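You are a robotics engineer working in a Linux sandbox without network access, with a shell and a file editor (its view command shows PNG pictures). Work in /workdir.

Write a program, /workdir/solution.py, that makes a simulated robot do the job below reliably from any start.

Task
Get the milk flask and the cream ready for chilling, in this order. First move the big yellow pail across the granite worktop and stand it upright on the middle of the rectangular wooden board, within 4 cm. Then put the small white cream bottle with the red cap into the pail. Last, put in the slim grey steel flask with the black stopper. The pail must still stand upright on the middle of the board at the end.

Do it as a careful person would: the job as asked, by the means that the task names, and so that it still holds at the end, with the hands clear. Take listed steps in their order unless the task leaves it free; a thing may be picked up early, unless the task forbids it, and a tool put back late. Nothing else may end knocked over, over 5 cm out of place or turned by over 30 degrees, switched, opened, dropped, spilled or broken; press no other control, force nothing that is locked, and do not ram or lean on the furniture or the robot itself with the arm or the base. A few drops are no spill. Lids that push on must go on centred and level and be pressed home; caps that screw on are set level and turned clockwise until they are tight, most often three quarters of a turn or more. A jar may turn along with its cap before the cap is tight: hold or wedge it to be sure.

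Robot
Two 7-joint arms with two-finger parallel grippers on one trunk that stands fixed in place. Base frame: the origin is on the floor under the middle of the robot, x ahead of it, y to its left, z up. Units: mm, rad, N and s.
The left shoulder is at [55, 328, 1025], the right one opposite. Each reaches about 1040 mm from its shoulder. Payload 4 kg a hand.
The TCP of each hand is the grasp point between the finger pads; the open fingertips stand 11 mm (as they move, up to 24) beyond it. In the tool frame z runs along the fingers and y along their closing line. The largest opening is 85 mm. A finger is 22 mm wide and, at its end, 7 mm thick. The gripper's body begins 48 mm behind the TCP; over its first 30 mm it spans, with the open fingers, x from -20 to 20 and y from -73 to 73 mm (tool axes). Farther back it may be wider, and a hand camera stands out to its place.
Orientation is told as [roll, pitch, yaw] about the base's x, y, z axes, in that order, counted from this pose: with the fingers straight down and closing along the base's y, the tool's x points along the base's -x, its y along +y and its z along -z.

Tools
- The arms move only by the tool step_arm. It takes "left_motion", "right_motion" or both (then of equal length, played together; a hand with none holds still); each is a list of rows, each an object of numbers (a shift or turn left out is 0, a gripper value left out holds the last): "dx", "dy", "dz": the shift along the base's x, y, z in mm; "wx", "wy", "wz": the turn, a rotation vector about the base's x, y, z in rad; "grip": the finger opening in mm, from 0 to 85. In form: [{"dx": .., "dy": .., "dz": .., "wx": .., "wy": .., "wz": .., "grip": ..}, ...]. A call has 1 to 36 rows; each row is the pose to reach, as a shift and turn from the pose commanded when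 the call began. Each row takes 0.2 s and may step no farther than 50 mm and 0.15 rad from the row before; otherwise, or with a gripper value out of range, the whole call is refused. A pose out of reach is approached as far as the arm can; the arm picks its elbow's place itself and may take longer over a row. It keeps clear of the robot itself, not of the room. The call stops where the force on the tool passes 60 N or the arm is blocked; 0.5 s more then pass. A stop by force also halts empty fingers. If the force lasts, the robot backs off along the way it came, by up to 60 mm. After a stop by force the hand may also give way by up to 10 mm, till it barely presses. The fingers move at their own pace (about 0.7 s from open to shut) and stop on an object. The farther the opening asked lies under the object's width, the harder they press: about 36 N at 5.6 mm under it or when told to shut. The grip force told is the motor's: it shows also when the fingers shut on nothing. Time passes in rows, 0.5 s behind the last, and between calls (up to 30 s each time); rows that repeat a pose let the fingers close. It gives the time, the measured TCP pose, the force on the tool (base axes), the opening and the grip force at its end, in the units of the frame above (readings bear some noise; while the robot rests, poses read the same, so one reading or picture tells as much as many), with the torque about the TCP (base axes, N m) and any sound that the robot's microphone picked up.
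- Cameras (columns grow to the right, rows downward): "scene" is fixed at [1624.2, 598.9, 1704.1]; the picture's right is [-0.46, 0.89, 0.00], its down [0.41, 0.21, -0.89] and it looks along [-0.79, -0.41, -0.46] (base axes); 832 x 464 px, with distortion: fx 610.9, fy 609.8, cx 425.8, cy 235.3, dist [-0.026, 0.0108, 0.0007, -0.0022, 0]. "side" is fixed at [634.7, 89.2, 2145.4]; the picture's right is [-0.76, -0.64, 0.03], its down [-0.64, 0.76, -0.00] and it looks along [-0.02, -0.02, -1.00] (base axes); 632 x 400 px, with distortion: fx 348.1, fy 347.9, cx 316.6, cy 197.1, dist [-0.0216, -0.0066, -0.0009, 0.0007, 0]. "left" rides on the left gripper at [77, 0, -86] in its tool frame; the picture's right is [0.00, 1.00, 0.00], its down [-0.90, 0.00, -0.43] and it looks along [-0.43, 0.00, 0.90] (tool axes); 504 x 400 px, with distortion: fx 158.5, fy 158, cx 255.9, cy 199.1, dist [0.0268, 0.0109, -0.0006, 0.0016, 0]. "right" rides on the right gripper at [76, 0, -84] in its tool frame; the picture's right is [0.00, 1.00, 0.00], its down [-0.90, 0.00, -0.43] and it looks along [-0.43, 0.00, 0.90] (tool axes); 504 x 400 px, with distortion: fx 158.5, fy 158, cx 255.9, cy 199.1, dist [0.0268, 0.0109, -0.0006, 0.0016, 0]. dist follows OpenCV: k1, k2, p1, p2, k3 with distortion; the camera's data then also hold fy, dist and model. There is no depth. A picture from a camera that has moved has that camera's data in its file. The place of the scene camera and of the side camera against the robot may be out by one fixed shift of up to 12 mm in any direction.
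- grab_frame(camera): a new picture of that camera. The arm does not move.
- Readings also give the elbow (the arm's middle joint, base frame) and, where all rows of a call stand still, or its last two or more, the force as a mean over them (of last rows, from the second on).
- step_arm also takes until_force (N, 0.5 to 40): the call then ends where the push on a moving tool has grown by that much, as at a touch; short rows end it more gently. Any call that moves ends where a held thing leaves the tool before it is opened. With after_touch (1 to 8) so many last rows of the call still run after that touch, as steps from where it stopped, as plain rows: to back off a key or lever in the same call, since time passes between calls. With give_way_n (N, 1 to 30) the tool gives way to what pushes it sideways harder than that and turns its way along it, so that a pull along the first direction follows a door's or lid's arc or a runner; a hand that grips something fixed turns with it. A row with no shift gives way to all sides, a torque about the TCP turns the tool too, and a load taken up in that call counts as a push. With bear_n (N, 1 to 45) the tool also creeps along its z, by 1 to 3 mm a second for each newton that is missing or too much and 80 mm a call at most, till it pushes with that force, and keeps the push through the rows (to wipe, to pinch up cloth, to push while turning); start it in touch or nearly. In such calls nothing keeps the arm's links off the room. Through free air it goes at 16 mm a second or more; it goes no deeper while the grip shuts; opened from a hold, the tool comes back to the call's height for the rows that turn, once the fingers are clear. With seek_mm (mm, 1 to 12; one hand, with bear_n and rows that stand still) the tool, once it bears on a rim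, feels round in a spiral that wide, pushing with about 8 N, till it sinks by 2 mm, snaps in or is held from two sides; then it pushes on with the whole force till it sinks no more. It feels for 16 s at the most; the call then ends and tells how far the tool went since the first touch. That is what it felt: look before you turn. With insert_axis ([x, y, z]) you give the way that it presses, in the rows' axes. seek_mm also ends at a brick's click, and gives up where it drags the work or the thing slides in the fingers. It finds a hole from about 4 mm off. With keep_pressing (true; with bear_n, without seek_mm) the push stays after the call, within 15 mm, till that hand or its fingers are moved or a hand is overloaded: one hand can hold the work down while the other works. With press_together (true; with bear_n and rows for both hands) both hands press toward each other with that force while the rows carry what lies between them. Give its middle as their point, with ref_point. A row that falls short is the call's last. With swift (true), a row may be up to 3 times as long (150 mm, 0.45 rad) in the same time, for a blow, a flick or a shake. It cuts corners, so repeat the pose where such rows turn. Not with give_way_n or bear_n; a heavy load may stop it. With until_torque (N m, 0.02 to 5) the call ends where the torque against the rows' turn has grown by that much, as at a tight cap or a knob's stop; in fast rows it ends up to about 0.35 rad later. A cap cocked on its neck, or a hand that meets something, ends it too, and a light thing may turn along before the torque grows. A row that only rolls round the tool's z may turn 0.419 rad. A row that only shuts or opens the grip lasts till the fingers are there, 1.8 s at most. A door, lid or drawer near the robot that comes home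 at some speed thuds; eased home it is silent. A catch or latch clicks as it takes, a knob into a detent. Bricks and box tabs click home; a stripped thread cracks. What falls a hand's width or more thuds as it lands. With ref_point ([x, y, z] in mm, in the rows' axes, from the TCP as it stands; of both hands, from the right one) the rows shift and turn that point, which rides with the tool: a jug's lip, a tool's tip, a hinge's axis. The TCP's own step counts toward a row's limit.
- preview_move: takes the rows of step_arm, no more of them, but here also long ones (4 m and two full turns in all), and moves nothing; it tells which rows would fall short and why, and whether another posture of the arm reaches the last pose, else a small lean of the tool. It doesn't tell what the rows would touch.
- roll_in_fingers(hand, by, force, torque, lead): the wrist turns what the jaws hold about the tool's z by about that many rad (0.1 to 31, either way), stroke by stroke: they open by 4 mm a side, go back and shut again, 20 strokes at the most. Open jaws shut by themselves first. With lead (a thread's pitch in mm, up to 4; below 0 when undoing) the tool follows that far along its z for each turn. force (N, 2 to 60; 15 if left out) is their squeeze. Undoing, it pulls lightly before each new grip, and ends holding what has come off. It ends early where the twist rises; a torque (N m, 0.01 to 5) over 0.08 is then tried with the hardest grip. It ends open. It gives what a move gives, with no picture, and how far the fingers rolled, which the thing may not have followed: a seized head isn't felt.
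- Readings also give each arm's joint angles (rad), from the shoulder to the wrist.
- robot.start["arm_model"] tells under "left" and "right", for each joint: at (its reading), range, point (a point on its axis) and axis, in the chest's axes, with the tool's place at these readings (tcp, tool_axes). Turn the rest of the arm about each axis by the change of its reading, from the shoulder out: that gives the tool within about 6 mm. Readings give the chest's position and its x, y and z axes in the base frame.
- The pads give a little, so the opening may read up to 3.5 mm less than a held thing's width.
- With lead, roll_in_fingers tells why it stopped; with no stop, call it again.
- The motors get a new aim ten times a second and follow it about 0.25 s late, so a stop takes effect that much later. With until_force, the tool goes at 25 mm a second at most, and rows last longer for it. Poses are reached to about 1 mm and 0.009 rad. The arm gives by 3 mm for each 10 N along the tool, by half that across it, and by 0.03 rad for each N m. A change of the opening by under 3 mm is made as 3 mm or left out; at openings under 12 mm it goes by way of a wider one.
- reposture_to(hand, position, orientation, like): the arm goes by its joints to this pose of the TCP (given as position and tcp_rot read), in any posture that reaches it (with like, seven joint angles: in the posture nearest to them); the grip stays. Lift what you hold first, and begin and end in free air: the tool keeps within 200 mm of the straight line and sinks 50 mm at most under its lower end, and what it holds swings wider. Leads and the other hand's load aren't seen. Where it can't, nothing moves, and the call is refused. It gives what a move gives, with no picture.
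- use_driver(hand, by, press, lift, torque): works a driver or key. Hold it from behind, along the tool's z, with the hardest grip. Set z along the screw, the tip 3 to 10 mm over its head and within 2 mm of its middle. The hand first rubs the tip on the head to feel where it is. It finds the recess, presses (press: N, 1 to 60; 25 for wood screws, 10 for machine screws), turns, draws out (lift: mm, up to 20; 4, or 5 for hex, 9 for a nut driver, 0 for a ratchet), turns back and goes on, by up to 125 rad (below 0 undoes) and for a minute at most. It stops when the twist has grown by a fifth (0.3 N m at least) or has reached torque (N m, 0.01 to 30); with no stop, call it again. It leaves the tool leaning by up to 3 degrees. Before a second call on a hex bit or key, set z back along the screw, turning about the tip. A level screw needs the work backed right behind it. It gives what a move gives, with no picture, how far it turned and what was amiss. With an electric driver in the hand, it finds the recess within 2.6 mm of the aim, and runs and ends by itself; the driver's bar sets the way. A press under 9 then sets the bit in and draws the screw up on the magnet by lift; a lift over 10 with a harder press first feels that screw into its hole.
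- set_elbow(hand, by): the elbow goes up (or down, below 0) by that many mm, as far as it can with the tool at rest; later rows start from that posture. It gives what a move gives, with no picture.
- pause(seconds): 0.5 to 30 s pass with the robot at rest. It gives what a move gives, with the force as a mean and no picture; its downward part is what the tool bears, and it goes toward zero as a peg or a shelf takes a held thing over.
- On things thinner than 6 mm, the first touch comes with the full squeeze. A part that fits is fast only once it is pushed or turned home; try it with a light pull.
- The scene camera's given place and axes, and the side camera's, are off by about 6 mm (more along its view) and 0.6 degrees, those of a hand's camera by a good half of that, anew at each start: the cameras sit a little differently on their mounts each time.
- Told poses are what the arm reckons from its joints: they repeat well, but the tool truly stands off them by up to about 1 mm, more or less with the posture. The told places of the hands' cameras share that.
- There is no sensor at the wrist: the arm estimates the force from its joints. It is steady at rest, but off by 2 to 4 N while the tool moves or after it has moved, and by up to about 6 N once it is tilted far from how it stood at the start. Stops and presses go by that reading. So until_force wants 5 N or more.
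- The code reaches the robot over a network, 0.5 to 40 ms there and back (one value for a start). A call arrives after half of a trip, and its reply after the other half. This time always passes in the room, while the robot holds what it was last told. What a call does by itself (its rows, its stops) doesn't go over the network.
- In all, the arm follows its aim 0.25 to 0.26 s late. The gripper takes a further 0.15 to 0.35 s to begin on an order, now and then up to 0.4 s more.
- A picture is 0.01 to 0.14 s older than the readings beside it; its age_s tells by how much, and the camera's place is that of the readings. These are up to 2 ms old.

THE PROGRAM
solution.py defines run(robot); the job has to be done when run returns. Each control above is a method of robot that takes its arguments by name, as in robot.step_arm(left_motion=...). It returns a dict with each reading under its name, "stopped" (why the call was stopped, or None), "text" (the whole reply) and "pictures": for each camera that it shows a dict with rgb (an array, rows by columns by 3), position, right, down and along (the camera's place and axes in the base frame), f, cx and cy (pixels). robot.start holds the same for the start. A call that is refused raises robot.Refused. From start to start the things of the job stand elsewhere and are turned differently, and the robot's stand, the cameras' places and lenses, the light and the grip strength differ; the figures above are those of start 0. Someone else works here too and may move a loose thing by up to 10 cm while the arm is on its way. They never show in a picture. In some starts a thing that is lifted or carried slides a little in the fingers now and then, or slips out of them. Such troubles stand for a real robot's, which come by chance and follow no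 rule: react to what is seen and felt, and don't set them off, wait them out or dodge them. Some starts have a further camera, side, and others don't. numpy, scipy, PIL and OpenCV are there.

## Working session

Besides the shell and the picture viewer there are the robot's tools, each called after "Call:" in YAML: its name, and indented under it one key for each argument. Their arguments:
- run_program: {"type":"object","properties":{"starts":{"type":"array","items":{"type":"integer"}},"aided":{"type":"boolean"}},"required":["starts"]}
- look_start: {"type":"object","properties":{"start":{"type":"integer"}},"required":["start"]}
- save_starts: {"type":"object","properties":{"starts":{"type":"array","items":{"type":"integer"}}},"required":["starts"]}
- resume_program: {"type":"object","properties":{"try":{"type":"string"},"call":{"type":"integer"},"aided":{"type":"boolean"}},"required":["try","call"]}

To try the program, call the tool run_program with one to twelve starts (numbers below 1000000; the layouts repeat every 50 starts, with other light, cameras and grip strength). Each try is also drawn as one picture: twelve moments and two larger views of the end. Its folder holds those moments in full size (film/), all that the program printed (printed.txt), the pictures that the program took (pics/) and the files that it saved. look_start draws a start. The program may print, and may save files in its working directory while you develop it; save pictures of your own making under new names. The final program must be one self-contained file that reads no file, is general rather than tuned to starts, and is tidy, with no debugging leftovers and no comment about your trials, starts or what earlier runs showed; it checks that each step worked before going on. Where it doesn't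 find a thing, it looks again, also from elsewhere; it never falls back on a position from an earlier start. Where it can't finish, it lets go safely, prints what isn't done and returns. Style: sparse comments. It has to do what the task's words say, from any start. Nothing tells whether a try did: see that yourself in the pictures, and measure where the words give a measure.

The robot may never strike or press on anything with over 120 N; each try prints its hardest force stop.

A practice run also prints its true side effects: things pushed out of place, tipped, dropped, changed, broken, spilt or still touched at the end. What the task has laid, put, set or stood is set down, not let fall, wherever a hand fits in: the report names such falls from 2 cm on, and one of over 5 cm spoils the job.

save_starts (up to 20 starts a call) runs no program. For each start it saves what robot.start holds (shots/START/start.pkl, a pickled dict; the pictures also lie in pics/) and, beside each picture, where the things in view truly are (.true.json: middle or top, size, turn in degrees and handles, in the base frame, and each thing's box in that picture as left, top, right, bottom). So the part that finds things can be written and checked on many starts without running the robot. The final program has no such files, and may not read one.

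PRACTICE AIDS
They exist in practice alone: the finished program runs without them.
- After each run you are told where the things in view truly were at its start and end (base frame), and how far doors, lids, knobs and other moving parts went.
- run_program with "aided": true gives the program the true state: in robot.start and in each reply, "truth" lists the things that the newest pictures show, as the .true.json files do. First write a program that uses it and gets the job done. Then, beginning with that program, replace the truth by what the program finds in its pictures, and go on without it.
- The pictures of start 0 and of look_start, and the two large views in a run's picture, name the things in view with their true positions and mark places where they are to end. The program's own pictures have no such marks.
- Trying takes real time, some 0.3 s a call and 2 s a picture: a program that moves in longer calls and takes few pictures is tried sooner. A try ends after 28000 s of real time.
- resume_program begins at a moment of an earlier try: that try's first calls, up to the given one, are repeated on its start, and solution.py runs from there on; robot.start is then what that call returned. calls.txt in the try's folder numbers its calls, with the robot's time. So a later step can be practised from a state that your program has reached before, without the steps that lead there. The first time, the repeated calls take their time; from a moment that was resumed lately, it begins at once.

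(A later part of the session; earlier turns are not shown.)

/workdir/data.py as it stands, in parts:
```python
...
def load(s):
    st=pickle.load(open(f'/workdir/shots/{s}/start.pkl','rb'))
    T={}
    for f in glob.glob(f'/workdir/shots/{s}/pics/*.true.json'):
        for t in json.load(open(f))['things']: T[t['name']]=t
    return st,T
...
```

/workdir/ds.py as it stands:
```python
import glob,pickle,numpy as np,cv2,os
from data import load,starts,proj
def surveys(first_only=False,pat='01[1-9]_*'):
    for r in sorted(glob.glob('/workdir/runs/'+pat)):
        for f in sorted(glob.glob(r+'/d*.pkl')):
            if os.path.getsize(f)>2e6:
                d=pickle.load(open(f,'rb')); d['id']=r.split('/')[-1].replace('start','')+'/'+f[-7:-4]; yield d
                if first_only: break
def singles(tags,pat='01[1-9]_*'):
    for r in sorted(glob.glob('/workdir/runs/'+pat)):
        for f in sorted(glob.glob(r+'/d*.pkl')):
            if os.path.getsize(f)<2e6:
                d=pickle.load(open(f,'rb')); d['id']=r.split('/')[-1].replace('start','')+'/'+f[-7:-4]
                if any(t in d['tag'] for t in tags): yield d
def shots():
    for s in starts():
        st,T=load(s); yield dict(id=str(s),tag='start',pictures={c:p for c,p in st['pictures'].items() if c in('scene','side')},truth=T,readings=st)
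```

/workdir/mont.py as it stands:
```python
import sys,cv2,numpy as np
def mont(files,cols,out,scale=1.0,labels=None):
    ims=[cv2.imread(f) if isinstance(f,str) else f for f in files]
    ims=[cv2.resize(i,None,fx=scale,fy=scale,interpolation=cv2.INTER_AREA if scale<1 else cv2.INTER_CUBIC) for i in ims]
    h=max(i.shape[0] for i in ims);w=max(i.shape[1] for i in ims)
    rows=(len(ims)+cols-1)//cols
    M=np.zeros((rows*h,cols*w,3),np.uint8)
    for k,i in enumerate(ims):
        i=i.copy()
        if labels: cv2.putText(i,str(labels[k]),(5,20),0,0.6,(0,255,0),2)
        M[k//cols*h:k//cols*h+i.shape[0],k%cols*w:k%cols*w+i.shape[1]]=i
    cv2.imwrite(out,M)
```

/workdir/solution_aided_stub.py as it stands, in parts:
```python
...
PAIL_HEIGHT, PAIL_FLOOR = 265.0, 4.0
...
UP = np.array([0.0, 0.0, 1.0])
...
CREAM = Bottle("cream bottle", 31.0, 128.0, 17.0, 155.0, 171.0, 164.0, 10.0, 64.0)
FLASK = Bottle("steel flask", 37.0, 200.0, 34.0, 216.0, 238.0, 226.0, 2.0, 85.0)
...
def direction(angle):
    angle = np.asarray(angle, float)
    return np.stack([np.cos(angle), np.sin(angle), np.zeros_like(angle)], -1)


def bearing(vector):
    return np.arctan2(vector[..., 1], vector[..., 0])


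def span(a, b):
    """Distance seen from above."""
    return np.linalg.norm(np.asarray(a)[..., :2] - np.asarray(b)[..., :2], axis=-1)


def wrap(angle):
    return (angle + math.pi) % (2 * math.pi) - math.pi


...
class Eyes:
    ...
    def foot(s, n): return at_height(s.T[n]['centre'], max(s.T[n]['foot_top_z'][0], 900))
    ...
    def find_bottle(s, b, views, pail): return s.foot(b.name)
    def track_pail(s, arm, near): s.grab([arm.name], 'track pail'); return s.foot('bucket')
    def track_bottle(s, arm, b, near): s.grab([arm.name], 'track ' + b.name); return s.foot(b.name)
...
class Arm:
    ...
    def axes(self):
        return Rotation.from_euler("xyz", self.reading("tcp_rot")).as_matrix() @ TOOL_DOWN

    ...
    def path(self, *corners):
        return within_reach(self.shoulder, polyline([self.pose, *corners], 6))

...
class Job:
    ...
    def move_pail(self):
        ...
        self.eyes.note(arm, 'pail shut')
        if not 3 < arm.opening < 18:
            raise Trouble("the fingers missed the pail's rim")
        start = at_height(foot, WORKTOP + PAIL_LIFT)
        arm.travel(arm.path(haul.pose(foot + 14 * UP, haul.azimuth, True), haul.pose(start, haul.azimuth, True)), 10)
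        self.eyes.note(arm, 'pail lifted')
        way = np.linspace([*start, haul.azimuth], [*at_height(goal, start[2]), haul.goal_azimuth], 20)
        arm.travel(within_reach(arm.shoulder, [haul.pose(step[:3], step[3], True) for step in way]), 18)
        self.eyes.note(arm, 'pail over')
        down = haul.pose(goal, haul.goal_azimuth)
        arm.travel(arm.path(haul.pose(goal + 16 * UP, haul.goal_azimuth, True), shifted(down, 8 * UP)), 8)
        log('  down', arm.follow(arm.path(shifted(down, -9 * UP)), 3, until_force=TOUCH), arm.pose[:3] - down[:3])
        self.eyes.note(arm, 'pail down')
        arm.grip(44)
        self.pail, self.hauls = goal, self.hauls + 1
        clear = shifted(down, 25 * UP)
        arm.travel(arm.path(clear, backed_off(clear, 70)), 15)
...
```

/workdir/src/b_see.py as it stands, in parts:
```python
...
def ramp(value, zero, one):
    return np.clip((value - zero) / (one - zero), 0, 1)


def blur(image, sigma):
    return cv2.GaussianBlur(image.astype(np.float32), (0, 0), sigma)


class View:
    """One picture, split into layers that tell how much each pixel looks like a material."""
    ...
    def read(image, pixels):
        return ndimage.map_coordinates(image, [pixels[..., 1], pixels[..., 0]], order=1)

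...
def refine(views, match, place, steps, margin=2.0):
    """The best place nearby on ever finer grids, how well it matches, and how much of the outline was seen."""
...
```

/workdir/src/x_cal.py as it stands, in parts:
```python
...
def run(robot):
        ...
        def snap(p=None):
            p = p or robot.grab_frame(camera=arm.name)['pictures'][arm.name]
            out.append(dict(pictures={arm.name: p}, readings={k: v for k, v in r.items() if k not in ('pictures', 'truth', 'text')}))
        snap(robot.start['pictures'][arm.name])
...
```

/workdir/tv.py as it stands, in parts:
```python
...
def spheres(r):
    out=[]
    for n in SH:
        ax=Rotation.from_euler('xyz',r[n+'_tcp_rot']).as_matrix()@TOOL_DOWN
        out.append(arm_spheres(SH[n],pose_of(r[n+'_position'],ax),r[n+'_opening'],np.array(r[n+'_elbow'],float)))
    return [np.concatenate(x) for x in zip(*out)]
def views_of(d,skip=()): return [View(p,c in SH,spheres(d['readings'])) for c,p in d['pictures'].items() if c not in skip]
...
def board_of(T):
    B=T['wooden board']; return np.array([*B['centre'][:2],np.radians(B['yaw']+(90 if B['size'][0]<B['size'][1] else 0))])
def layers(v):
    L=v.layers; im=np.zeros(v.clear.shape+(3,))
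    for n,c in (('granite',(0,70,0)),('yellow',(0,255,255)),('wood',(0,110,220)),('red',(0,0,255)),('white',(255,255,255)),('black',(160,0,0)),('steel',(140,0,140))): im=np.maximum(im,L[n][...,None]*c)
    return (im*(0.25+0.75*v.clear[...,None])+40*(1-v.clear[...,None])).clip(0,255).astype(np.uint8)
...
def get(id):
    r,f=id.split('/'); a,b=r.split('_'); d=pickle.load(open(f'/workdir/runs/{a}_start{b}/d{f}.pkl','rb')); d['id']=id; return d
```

```bash
cd /workdir && cat > cal.py <<'E'
from tv import *
def cam_axes(p): return np.column_stack([p['right'],p['down'],p['along']])
def features(view):
    p=view.picture
    grey=cv2.cvtColor(np.ascontiguousarray(p['rgb']),cv2.COLOR_RGB2GRAY)
    k,d=cv2.SIFT_create(contrastThreshold=0.02).detectAndCompute(grey,cv2.erode(view.clear.astype(np.uint8),np.ones((9,9))))
    K=np.array([[p['f'],0,p['cx']],[0,p.get('fy',p['f']),p['cy']],[0,0,1]])
    xy=cv2.undistortPoints(np.array([q.pt for q in k])[:,None]+OFF,K,np.array(p['dist'],float))[:,0]
    r=np.column_stack([xy,np.ones(len(xy))]); return r/np.linalg.norm(r,axis=1,keepdims=True),d
OFF=-0.25
def calibrate(views,F=None):
    F=F or [features(v) for v in views]
    idx,rays=[],[]
    for i,j in itertools.combinations(range(len(views)),2):
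        for a,b in cv2.BFMatcher().knnMatch(F[i][1],F[j][1],2):
            if a.distance<.75*b.distance: idx.append((i,j)); rays.append((F[i][0][a.queryIdx],F[j][0][a.trainIdx]))
    idx,rays=np.array(idx),np.array(rays)
    A=np.array([v.axes for v in views])[idx]; C=np.array([v.position for v in views])[idx]
    def res(x):
        d=np.einsum('nkij,nkj->nki',A@Rotation.from_rotvec(x[3:]/1000).as_matrix(),rays); c=C+A@x[:3]
        b=c[:,1]-c[:,0]; n=np.cross(b[:,None],d)
        return 160*(n[:,0]*d[:,1]).sum(-1)/np.linalg.norm(n,axis=(1,2))
    x=np.zeros(6)
    for gate in (8,2.5,1):
        ok=abs(res(x))<gate
        s=least_squares(lambda x:np.concatenate([res(x)[ok],x*.1]),x,loss='soft_l1',f_scale=gate/4); x=s.x
    return x,ok.sum(),res(x)[ok].std()
if __name__=='__main__':
  for s in (35,47,43,25,18,17,21,48):
    for a in('left','right'):
        V=[views_of(d)[0] for d in pickle.load(open(f'runs/014_start{s}/c_{a}.pkl','rb'))]; F=[features(v) for v in V]
        print(s,a[0],end=' ')
        for sub in ([0,1,2,3,4,5,6],[0,1,2,3,4],[0,2,3,4]):
            x,n,e=calibrate([V[i] for i in sub],[F[i] for i in sub]); print(' '.join('%4.1f'%q for q in x),'n%4d %.2f |'%(n,e),end=' ')
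        print()
E
python3 cal.py
```

```text
35 l -2.8  2.2 -2.1  2.2 -1.8  2.4 n2425 0.21 | -2.8  1.3 -1.5  1.0 -1.6  2.1 n1277 0.22 | -3.1  2.2 -1.9  2.9 -1.1  1.7 n 576 0.20 | 
35 r  0.2  6.7  2.8 -3.6 -3.7  5.4 n1102 0.30 | -0.0  7.5  5.2 -5.7 -3.3  5.4 n 514 0.29 |  0.4  6.6  5.3 -4.6 -3.7  4.9 n 131 0.38 | 
47 l -4.9 -0.9  1.7  2.0 -1.2 -0.7 n2094 0.20 | -4.7 -2.2  3.1 -0.3 -1.5 -0.7 n1093 0.20 | -5.0 -0.7  2.2  1.1 -0.4 -0.7 n 503 0.18 | 
47 r  3.9  2.8  1.7 -1.0 -2.3 -0.7 n1593 0.25 |  3.6  2.8  1.5 -1.1 -2.0 -0.9 n 703 0.27 |  2.4  1.5  1.9 -3.4 -0.7 -1.4 n 220 0.34 | 
43 l -3.7 -3.1 -5.5  0.4 -3.3  0.9 n1279 0.21 | -3.7 -2.5 -5.9  0.9 -3.1  0.5 n 836 0.20 | -3.7 -2.5 -5.9  0.6 -3.0  0.2 n 336 0.21 | 
43 r -0.9 -1.2  1.2  1.5  2.1  6.3 n 802 0.33 | -1.7  5.5 -11.5  0.1  4.3  2.8 n 363 0.34 | -1.9  3.7 -10.9 -0.6  5.4  0.1 n  91 0.39 | 
25 l  0.6 -4.1  1.6  6.2  1.5  1.4 n1945 0.21 |  0.7 -4.3  1.8  5.7  1.6  1.1 n1213 0.21 |  0.8 -4.4  1.9  5.4  1.4  0.6 n 527 0.21 | 
25 r  1.4 -0.2 -1.9 -5.1  2.9  4.2 n1063 0.31 |  0.9 -1.0 -0.4 -6.7  3.3  3.7 n 497 0.32 | -2.9  0.3 -1.6 -11.0  9.2  2.0 n 186 0.39 | 
18 l  4.4 -0.5  3.0 -7.0  3.2 -1.8 n2068 0.19 |  4.5 -1.4  3.5 -8.0  3.0 -2.1 n1256 0.18 |  4.4 -1.8  3.6 -8.7  3.3 -1.9 n 549 0.18 | 
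18 r -0.3 -1.6  0.7 -9.5  0.5  9.5 n2057 0.23 | -0.3 -1.3  0.1 -9.6  1.1  8.4 n1096 0.23 | -0.5 -1.5  0.1 -9.9  1.3  8.6 n 438 0.25 | 
17 l  1.5  1.0 -10.4 -0.1  4.5 -4.2 n1821 0.20 |  1.6  1.1 -10.0  0.3  4.3 -4.5 n1070 0.19 |  1.3  0.6 -10.1 -0.8  5.2 -4.4 n 442 0.18 | 
17 r  0.3  1.1  4.2 -1.7  5.3 -2.8 n1517 0.24 |  0.2  1.4  4.4 -1.5  5.4 -2.6 n 587 0.26 |  0.1  1.3  4.4 -1.6  5.5 -2.5 n 225 0.27 | 
21 l -1.4 -1.9  1.8 -8.5  8.9  6.5 n1917 0.15 | -1.0 -2.3  2.5 -8.4  8.6  3.4 n1649 0.15 | -0.0 -1.7  1.8 -7.3  6.6  1.1 n 693 0.15 | 
21 r  4.3 -2.3  0.5 -7.2  0.4 -0.6 n 762 0.28 |  4.7 -2.3 -4.5 -8.0  0.1  0.9 n 537 0.22 |  3.5 -0.7 -4.7 -7.2  0.6  1.5 n 121 0.30 | 
48 l  1.8 -3.8  2.0  2.6 -5.8  2.3 n2089 0.20 |  1.9 -3.6  2.2  2.6 -5.9  2.4 n1149 0.19 |  1.9 -4.0  2.3  1.7 -5.8  2.4 n 513 0.18 | 
48 r  3.3 -2.0 -2.9 -3.6  3.1  8.7 n1357 0.27 |  3.3 -2.0 -3.1 -3.2  2.7  9.1 n 698 0.27 |  3.4 -1.4 -3.3 -1.8  2.8  8.1 n 256 0.26 | 
```

```bash
cd /workdir && sed -i "s/loss='soft_l1',f_scale=gate\/4/loss='cauchy',f_scale=gate\/6/" cal.py && cat > x.py <<'E'
from cal import *
def fix(v,x):
    p=v.picture; A=cam_axes(p); v.position=np.array(p['position'])+A@x[:3]; v.axes=A@Rotation.from_rotvec(x[3:]/1000).as_matrix()
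subs=([0,1,2,3,4,5,6],[0,2,3,4,5,6],[0,1,2,3,4,5],[0,1,2,3,4])
for s in (35,47,43,25,18,17,21,48):
    D=list(singles(['track'],f'01[123]_start{s}'))
    for a in('left','right'):
        V=[views_of(d)[0] for d in pickle.load(open(f'runs/014_start{s}/c_{a}.pkl','rb'))]; F=[features(v) for v in V]
        X=[np.zeros(6)]+[calibrate([V[i] for i in sub],[F[i] for i in sub])[0] for sub in subs]
        for tag in('pail','cream','steel'):
            ds=[d for d in D if a in d['pictures'] and tag in d['tag']]
            if not ds: continue
            d=ds[1]; v=views_of(d)[0]; T=d['truth']; P=foot(T,'bucket'); print(s,a[0],'%-5s'%tag,end=' ')
            for x in X:
                fix(v,x)
                if tag=='pail': Fo=P; f=refine([v],pail_match,P,(6,6,0))[0]
                else: b=CREAM if tag=='cream' else FLASK; Fo=foot(T,b.name); f=refine([v],functools.partial(cap_match,bottle=b,pail=P),Fo,(5,5,0))[0]
                h=bearing(v.axes[:,0])+np.pi/2; e=f-Fo; print('%5.1f %5.1f |'%(e@direction(h),e@direction(h+np.pi/2)),end='')
            print()
E
python3 x.py
```

```text
35 l pail    4.6  -7.8 |  4.6  -3.9 |  4.3  -3.7 |  4.5  -3.9 |  5.3  -3.9 |
35 l cream   2.1  -3.2 |  0.3   0.0 |  0.1   0.1 |  0.3  -0.0 |  1.0   0.1 |
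35 l steel   2.0  -1.6 | -0.4   1.6 | -0.5   1.7 | -0.3   1.6 |  0.7   1.8 |
35 r cream   5.7   0.4 | -2.9   0.9 | -1.0   0.5 | -4.0   1.1 | -2.8   0.8 |
35 r steel   6.4  -0.2 | -2.1   0.3 | -0.5  -0.1 | -3.3   0.5 | -3.2   0.4 |
47 l pail   -0.6  -8.9 |  1.1  -3.8 |  0.6  -3.7 |  0.5  -4.0 |  2.4  -4.1 |
47 l cream  -2.0  -6.4 | -0.4  -1.1 | -0.9  -1.0 | -0.8  -1.3 |  1.0  -1.2 |
47 l steel  -1.7  -4.3 | -0.2  -0.1 | -0.7   1.3 | -0.2  -0.5 |  1.5   0.2 |
47 r cream   0.3   3.1 | -3.1  -0.5 | -2.7  -0.5 | -3.5  -0.5 | -3.5  -0.5 |
47 r steel   2.6   2.2 | -0.4  -1.2 | -0.1  -1.2 | -0.7  -1.3 | -0.8  -1.3 |
43 l pail   -4.1   0.2 |  2.9   2.1 |  3.0   2.4 |  2.5   2.1 |  2.7   2.8 |
43 l cream  -3.6  -5.6 | -0.5  -1.3 | -0.3  -1.3 | -0.8  -1.4 | -1.2  -1.4 |
43 l steel  -2.3  -4.2 |  1.1  -0.2 |  1.3  -0.3 |  0.8  -0.2 |  0.3  -0.3 |
25 l pail   -3.0  -2.1 |  1.9  -3.5 |  2.0  -3.5 |  1.7  -3.5 |  2.0  -3.5 |
25 l cream  -5.4   0.3 |  0.2  -0.6 |  0.2  -0.7 |  0.3  -0.7 |  0.3  -0.8 |
25 l steel  -6.2   1.1 | -0.6   0.2 | -0.6   0.1 | -0.6   0.2 | -0.5   0.1 |
25 r cream  -0.2   2.3 | -1.0  -0.0 | -1.4   0.3 | -0.7   0.1 | -0.3   0.3 |
18 l pail    4.7   2.1 | -0.2  -5.2 | -0.3  -5.0 | -0.1  -5.0 |  0.1  -5.3 |
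18 l cream  -1.4   4.8 | -1.9  -0.3 | -2.0  -0.2 | -1.8  -0.2 | -1.2  -0.3 |
18 r cream   0.5  -1.2 |  0.2  -0.8 |  0.3  -0.8 |  0.4  -1.0 | -0.2  -1.0 |
18 r steel   2.0  -0.8 |  1.7  -0.4 |  1.7  -0.4 |  1.5  -0.4 |  1.2  -0.6 |
17 l pail   -2.0   5.1 |  1.3   1.0 |  1.2   1.4 |  1.7   1.4 |  1.1   1.4 |
17 l cream   2.3   1.9 |  1.0  -0.4 |  1.0  -0.3 |  1.1  -0.4 |  1.0  -0.6 |
17 r steel   2.6   0.8 |  1.8  -0.8 |  1.9  -0.8 |  1.8  -0.7 |  1.4  -0.8 |
21 l pail    1.1   1.4 | -0.0   2.3 |  0.0   2.3 | -0.1   2.4 |  0.1   2.0 |
21 l cream  -0.9  -0.1 | -0.6  -0.4 | -0.5  -0.4 | -0.7  -0.5 | -0.0  -0.7 |
21 l steel  -1.8   0.2 | -1.1   0.0 | -1.0   0.1 | -1.3  -0.1 | -0.7  -0.2 |
48 l pail   -5.4  -3.3 | -0.6  -3.1 | -0.4  -3.1 | -0.7  -3.5 | -0.9  -3.4 |
48 l cream  -4.4  -0.3 |  0.2  -0.9 |  0.3  -0.9 |  0.3  -0.9 |  0.1  -1.0 |
48 r cream  -0.2   1.9 |  1.2  -1.9 |  1.3  -1.8 |  1.1  -1.7 |  1.1  -1.8 |
48 r steel  -1.1   2.9 |  0.7  -0.7 |  0.7  -0.6 |  0.6  -0.6 |  0.5  -0.7 |
```

```bash
cd /workdir; cat >> cal.py <<'E'
def fix(v,x):
    p=v.picture; A=cam_axes(p); v.position=np.array(p['position'])+A@x[:3]; v.axes=A@Rotation.from_rotvec(x[3:]/1000).as_matrix()
def mounts():
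    if not os.path.exists('mounts.pkl'):
        pickle.dump({(s,a):calibrate([views_of(d)[0] for i,d in enumerate(pickle.load(open(f'runs/014_start{s}/c_{a}.pkl','rb'))) if i!=1])[0] for s in (35,47,43,25,18,17,21,48) for a in('left','right')},open('mounts.pkl','wb'))
    return pickle.load(open('mounts.pkl','rb'))
E
cat > x.py <<'E'
from cal import *
M=mounts()
def fit(view,foot,spout,R):
    out, radii = direction(AZIMUTHS)[:, None], np.arange(110, 170)
    pixels = view.pixels(foot + out * radii[:, None] + UP * (PAIL_HEIGHT - 2))
    colour = np.array([view.read(channel, pixels) for channel in np.moveaxis(view.colour, -1, 0)])
    red, green, blue = np.roll(colour, 2, -1) - np.roll(colour, -2, -1)
    yellow = ndimage.maximum_filter1d(np.roll(view.read(view.layers["yellow"], pixels), 4, -1), 5)
    edge = np.maximum(np.maximum(red + green, green - blue), 0) * yellow
    seen=view.read(view.clear, pixels)[:, 22:42].min(1, keepdims=True)
    edge *= seen / (edge.max(1, keepdims=True) + 20)
    sharp = ramp(np.linalg.norm(pixels[:, 40] - pixels[:, 30], axis=-1), 1.5, 5)
    def along(outline):
        return (sharp * view.read(edge, np.stack(np.broadcast_arrays(outline - radii[0], np.arange(len(AZIMUTHS))), -1))).sum(-1)
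    c = np.array(list(itertools.product(range(-9, 10), range(-9, 10), R)))
    s=along(c @ (direction(AZIMUTHS) + UP).T+9.5 * np.exp(-(wrap(AZIMUTHS - spout) / 0.24) ** 2))
    b=c[s.argmax()]; return foot+b*[1,1,0],b[2],s.max()/(sharp*seen[:,0]).sum(),(sharp*seen[:,0]).mean()
E={}
for s in (35,47,43,25,18,17,21,48):
    for d in [*singles(['track pail','look','over'],f'01[123]_start{s}'),*surveys(False,f'01[123]_start{s}')]:
        if d['tag']=='pail over': continue
        a='left' if 'left' in d['pictures'] else 'right'
        v=View(d['pictures'][a],True,spheres(d['readings'])); fix(v,M[s,a]); T=d['truth']; P=foot(T,'bucket')
        if span(v.position,P)>(250 if 'over' in d['tag'] else 500): continue
        f,sc,w=refine([v],pail_match,P,(6,6,0)); sp=np.radians(T['bucket']['yaw']+90)
        g,r,q,n=fit(v,f,sp,np.arange(134,143)); k=fit(v,f,sp,[137.5])[0]
        h=bearing(P-v.position); A=np.array([direction(h),direction(h+np.pi/2)])
        E.setdefault(d['tag'],[]).append([*A@(f-P),*A@(g-P),*A@(k-P),r,10*q,10*n,10*sc,10*w])
for t,e in E.items(): print(t,len(e),'\n',np.mean(e,0),'\n',np.min(e,0),'\n',np.max(e,0))
E
python3 x.py
```

```text
track pail 27 
 [ -2.9  -0.5   0.9  -0.6   0.3   0.1 139.3   8.1   4.8   7.6   5.3] 
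 [ -5.2  -4.9  -0.6  -4.   -2.9  -3.3 136.    7.5   3.2   5.2   4.3] 
 [ -0.6   3.9   3.    4.8   2.2   3.5 142.    8.6   6.3   9.1   6.6]
cream bottle over 9 
 [  2.1  -2.6  -0.5  -0.6   0.6  -1.  139.    7.5   3.6   8.8   4.9] 
 [ -0.8  -7.5  -2.9  -3.3  -3.3  -2.9 137.    7.1   1.8   7.4   3. ] 
 [  4.1   1.    1.9   1.2   3.2   1.6 140.    7.8   6.6   9.5   7. ]
steel flask over 9 
 [  1.5  -3.5  -1.6  -5.1  -1.3  -4.  135.2   0.6   1.4   0.9   2.9] 
 [ -7.7  -7.  -18.9 -15.5 -18.9 -16.  134.    0.    1.    0.    2.1] 
 [ 11.6   4.8   6.6  10.6  10.   10.6 142.    2.2   2.6   2.5   5. ]
look 13 
 [ -0.   -0.9  -1.4   0.4  -3.1   0.  139.2   5.8   7.    7.3   9.3] 
 [ -3.2  -2.8  -4.5  -1.7  -8.   -1.7 138.    3.8   4.1   6.4   4.5] 
 [  4.2   1.6   2.2   2.3   2.9   3.1 140.    7.8   8.1   8.   10. ]
survey 34 
 [ -1.1  -1.2  -1.5  -0.6  -2.4  -1.6 139.4   6.1   7.    7.6   9.6] 
 [ -7.4  -2.8  -7.4  -2.9  -8.4  -3.8 137.    4.8   4.6   6.7   4.7] 
 [  3.2   1.7   3.5   0.9   3.3   2.6 141.    8.3   8.1   9.4  10. ]
```

```bash
cd /workdir && cat > x.py <<'E'
from cal import *
ims=[];n=0
for d in singles(['look']):
    T=d['truth']; P=foot(T,'bucket')
    if span(foot(T,'steel flask'),P)<100 or not d['id'].startswith('013'): continue
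    v=views_of(d)[0]; B=board_of(T); n+=1
    if n%2==0: continue
    g=np.stack(np.meshgrid(B[0]+np.arange(250,-450,-2.),B[1]+np.arange(200,-700,-2.),[900.],indexing='ij'),-1)[:,:,0]
    px=v.pixels(g).astype(np.float32); print(d['id'])
    ims+=[cv2.remap(bgr(v),px,None,1),np.repeat((255*cv2.remap(v.layers['granite'].astype(np.float32)*v.clear,px,None,1)).astype(np.uint8)[...,None],3,2)]
mont(ims[:12],4,'v/a.png')
E
python3 x.py
```

```text
013_13/011
013_25/011
013_33/002
013_35/011
013_43/002
013_48/022
```

View /workdir/v/a.png

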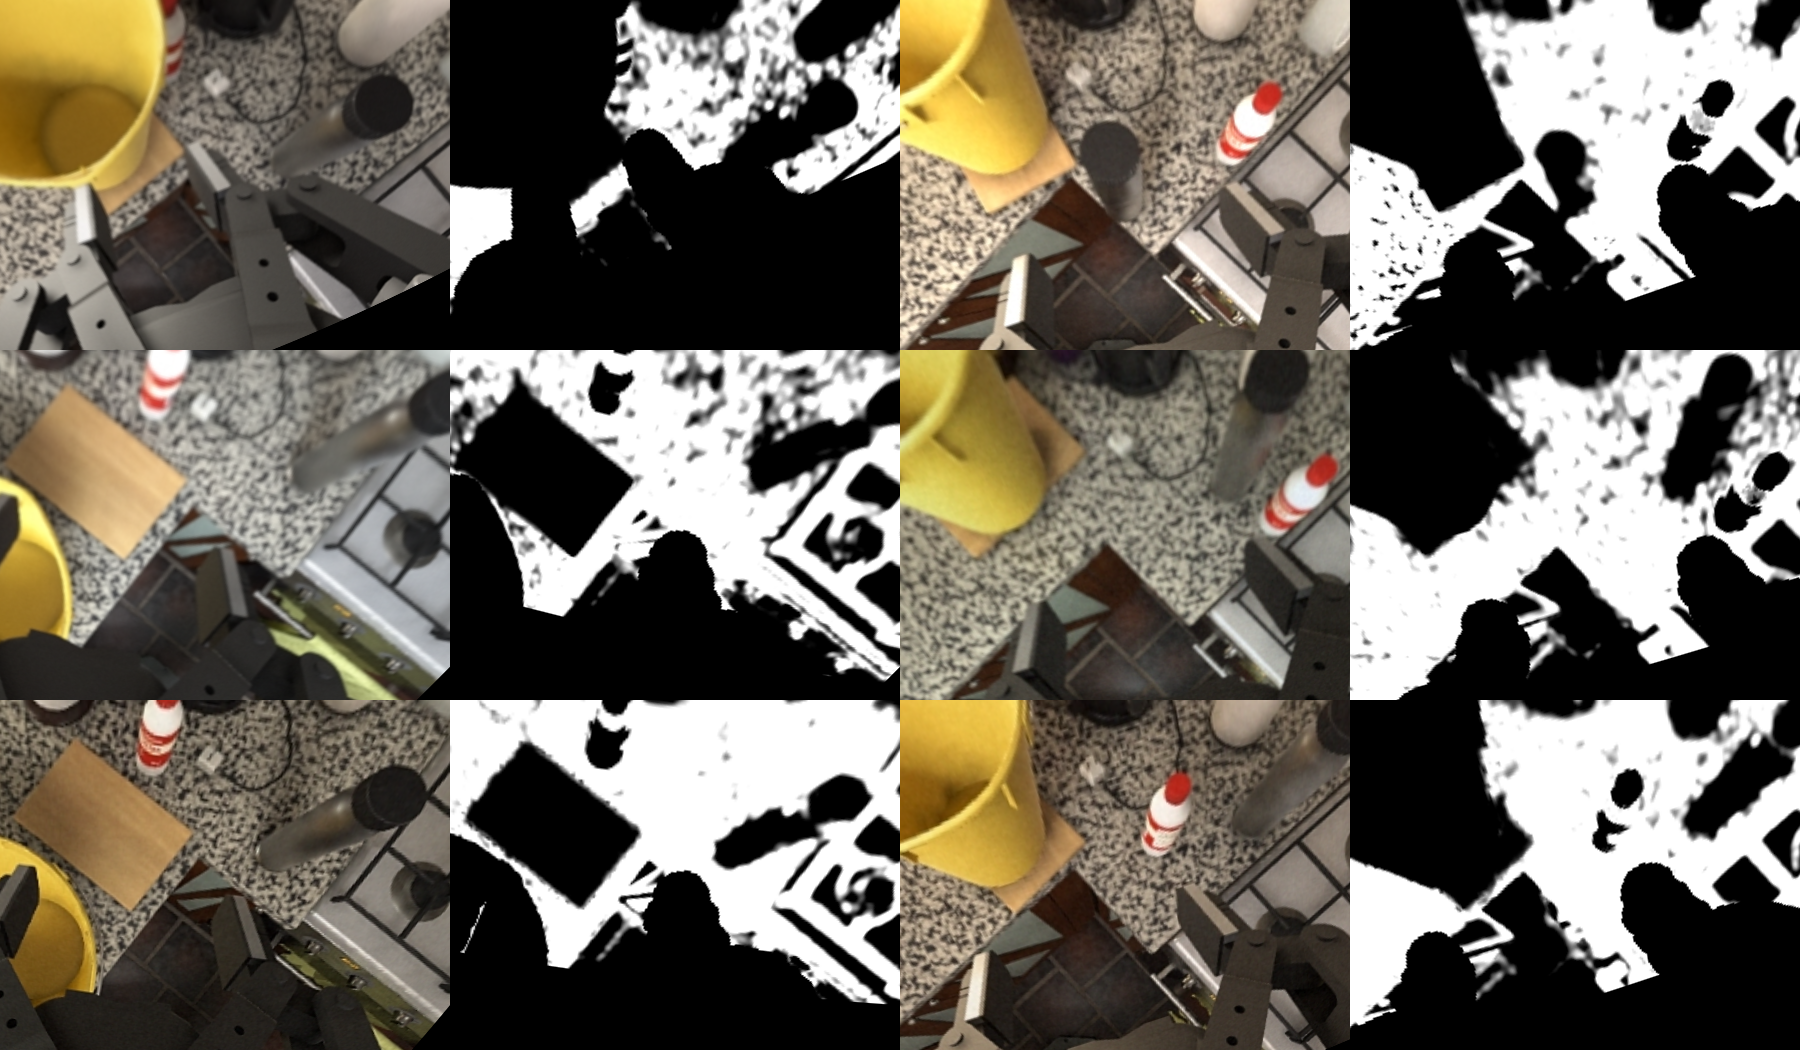

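```bash
cd /workdir && cat > x.py <<'E'
from cal import *
M=mounts()
ims=[]
def flat(views,g):
    charts=[]
    for v in views:
        px=v.pixels(g); photo=blur(v.read(v.light,px),1.0); photo=photo/(blur(photo,10)+0.25)
        gx,gy=np.gradient(photo); sl=np.stack([gx,gy,(gx+gy)*.707,(gx-gy)*.707],-1)
        ok=v.read(v.clear,px)
        charts.append(sl*(ok/np.sqrt(blur(gx**2+gy**2,2)+1e-4))[...,None])
    best=0
    for a,b in itertools.combinations(charts,2):
        for sh in itertools.product((-1,0,1),repeat=2):
            best=np.maximum(best,blur(a*np.roll(b,sh,(0,1)),3.5).min(-1))
    return best
for id,prev in (('013_25/011','013_25/010'),('013_35/011','013_35/010'),('013_43/002','013_43/001'),('013_48/011','013_48/010'),('012_47/011','012_47/010'),('013_18/011','013_18/010')):
    d=get(id); s=int(id[4:6]); V=views_of(d)+views_of(get(prev),('scene','side'))
    for v,a in zip(V,[list(d['pictures'])[0],'left','right']): fix(v,M[s,a])
    B=board_of(d['truth']); v=V[0]
    g=np.stack(np.meshgrid(B[0]+np.arange(250,-450,-2.5),B[1]+np.arange(200,-700,-2.5),[900.],indexing='ij'),-1)[:,:,0]
    t=time.time(); f=flat(V,g); print(time.time()-t)
    im=cv2.remap(bgr(v),v.pixels(g).astype(np.float32),None,1)
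    m=(blur(f,2)>.24).astype(np.uint8); im[m!=cv2.erode(m,np.ones((3,3)))]=(0,255,0)
    ims+=[im,cv2.applyColorMap((np.clip(f*2,0,1)*255).astype(np.uint8),cv2.COLORMAP_JET)]
mont(ims[:12],4,'v/a.png',1.3)
E
python3 x.py
```

```text
0.1588757038116455
0.1602492332458496
0.15361618995666504
0.16227173805236816
0.15875768661499023
0.16042137145996094
```

View /workdir/v/a.png

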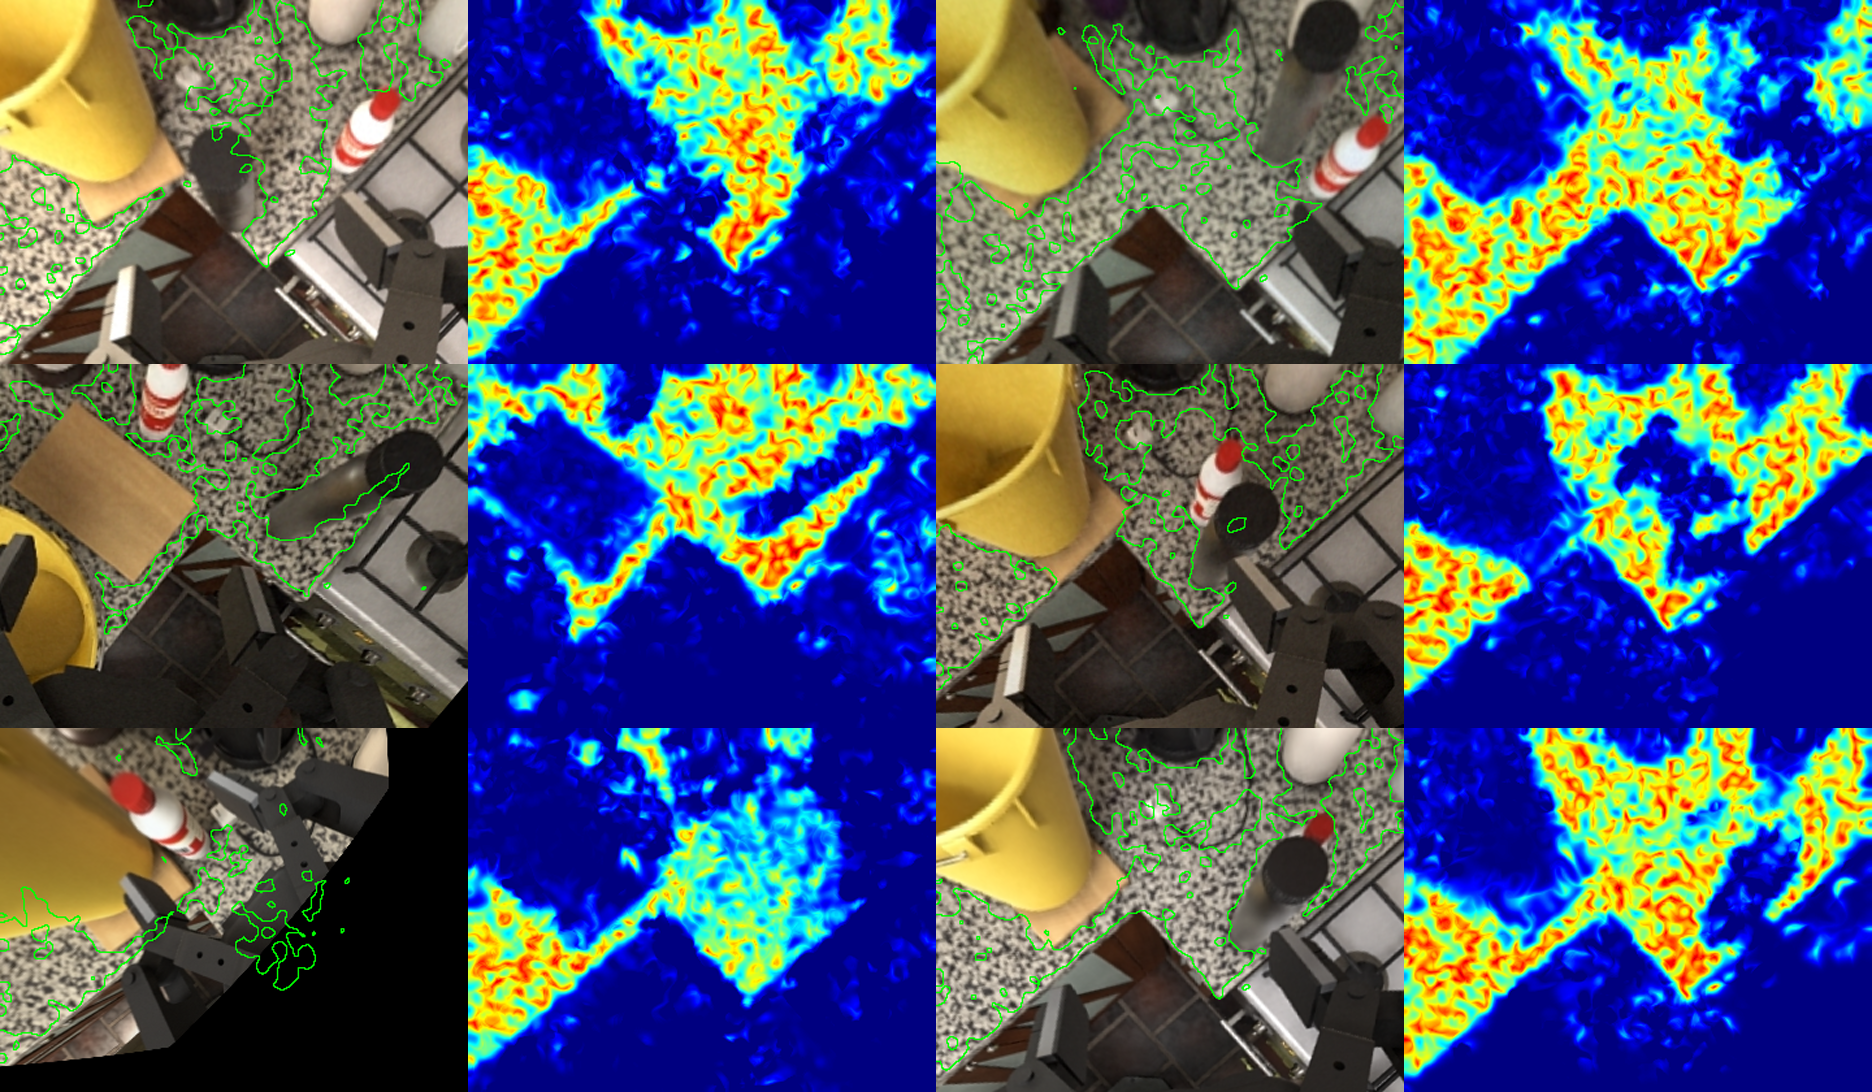

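```bash
cd /workdir && cat > x.py <<'E'
from cal import *
M=mounts()
ims=[]
def bare(views,g):
    photos,slopes=[],[]
    for v in views:
        px=v.pixels(g); photo=v.read(v.light,px); photos.append(photo)
        gx,gy=np.gradient(blur(photo,1)/(blur(photo,10)+0.25))
        slopes.append(np.stack([gx,gy,(gx+gy)*.707,(gx-gy)*.707],-1)*(v.read(v.clear,px)/np.sqrt(blur(gx**2+gy**2,2)+1e-4))[...,None])
    agree=np.zeros((len(views),*g.shape[:2]))
    for i,j in itertools.combinations(range(len(views)),2):
        for sh in itertools.product((-1,0,1),repeat=2):
            agree[[i,j]]=np.maximum(agree[[i,j]],blur(slopes[i]*np.roll(slopes[j],sh,(0,1)),3.5).min(-1))
    flat=blur(agree.max(0),2)>.14
    W=[ramp(blur(a,5),.05,.25)**2*v.read(v.clear,v.pixels(g))+1e-4 for a,v in zip(agree,views)]
    sh=np.average([p*blur(w,15)/(blur(p*w,15)+1e-6) for p,w in zip(photos,W)],0,[w/np.linalg.norm(g-v.position,axis=-1)**6 for w,v in zip(W,views)])
    plug=cv2.erode(sh,cv2.getStructuringElement(cv2.MORPH_ELLIPSE,(7,7)))
    ln=[]
    for a in np.arange(16)*np.pi/16:
        k=np.zeros((21,21),np.uint8); e=np.round(10*direction(a)[:2]).astype(int); cv2.line(k,10-e,10+e,1)
        ln.append(cv2.dilate(sh,k))
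    return flat,sh,plug,np.min(ln,0)
for id,prev in (('013_25/011','013_25/010'),('013_35/011','013_35/010'),('013_43/002','013_43/001'),('013_48/011','013_48/010'),('012_47/011','012_47/010'),('013_18/011','013_18/010')):
    d=get(id); s=int(id[4:6]); V=views_of(d)+views_of(get(prev),('scene','side'))
    for v,a in zip(V,[list(d['pictures'])[0],'left','right']): fix(v,M[s,a])
    B=board_of(d['truth']); v=V[0]
    g=np.stack(np.meshgrid(B[0]+np.arange(250,-450,-2.5),B[1]+np.arange(200,-700,-2.5),[900.],indexing='ij'),-1)[:,:,0]
    f,sh,plug,cord=bare(V,g)
    im=np.repeat(np.clip(sh*140,0,255).astype(np.uint8)[...,None],3,2); im[~f]//=3; o=im.copy()
    o[(plug>1.0)&f]=(0,0,255); o[(cord<.85)&f]=(0,255,0); o[(plug>1.1)&f]=(255,0,255); o[(cord<.75)&f]=(0,255,255)
    ims+=[im,o]
mont(ims[:12],4,'v/a.png',1.3)
E
python3 x.py
```

```text
(no output)
```

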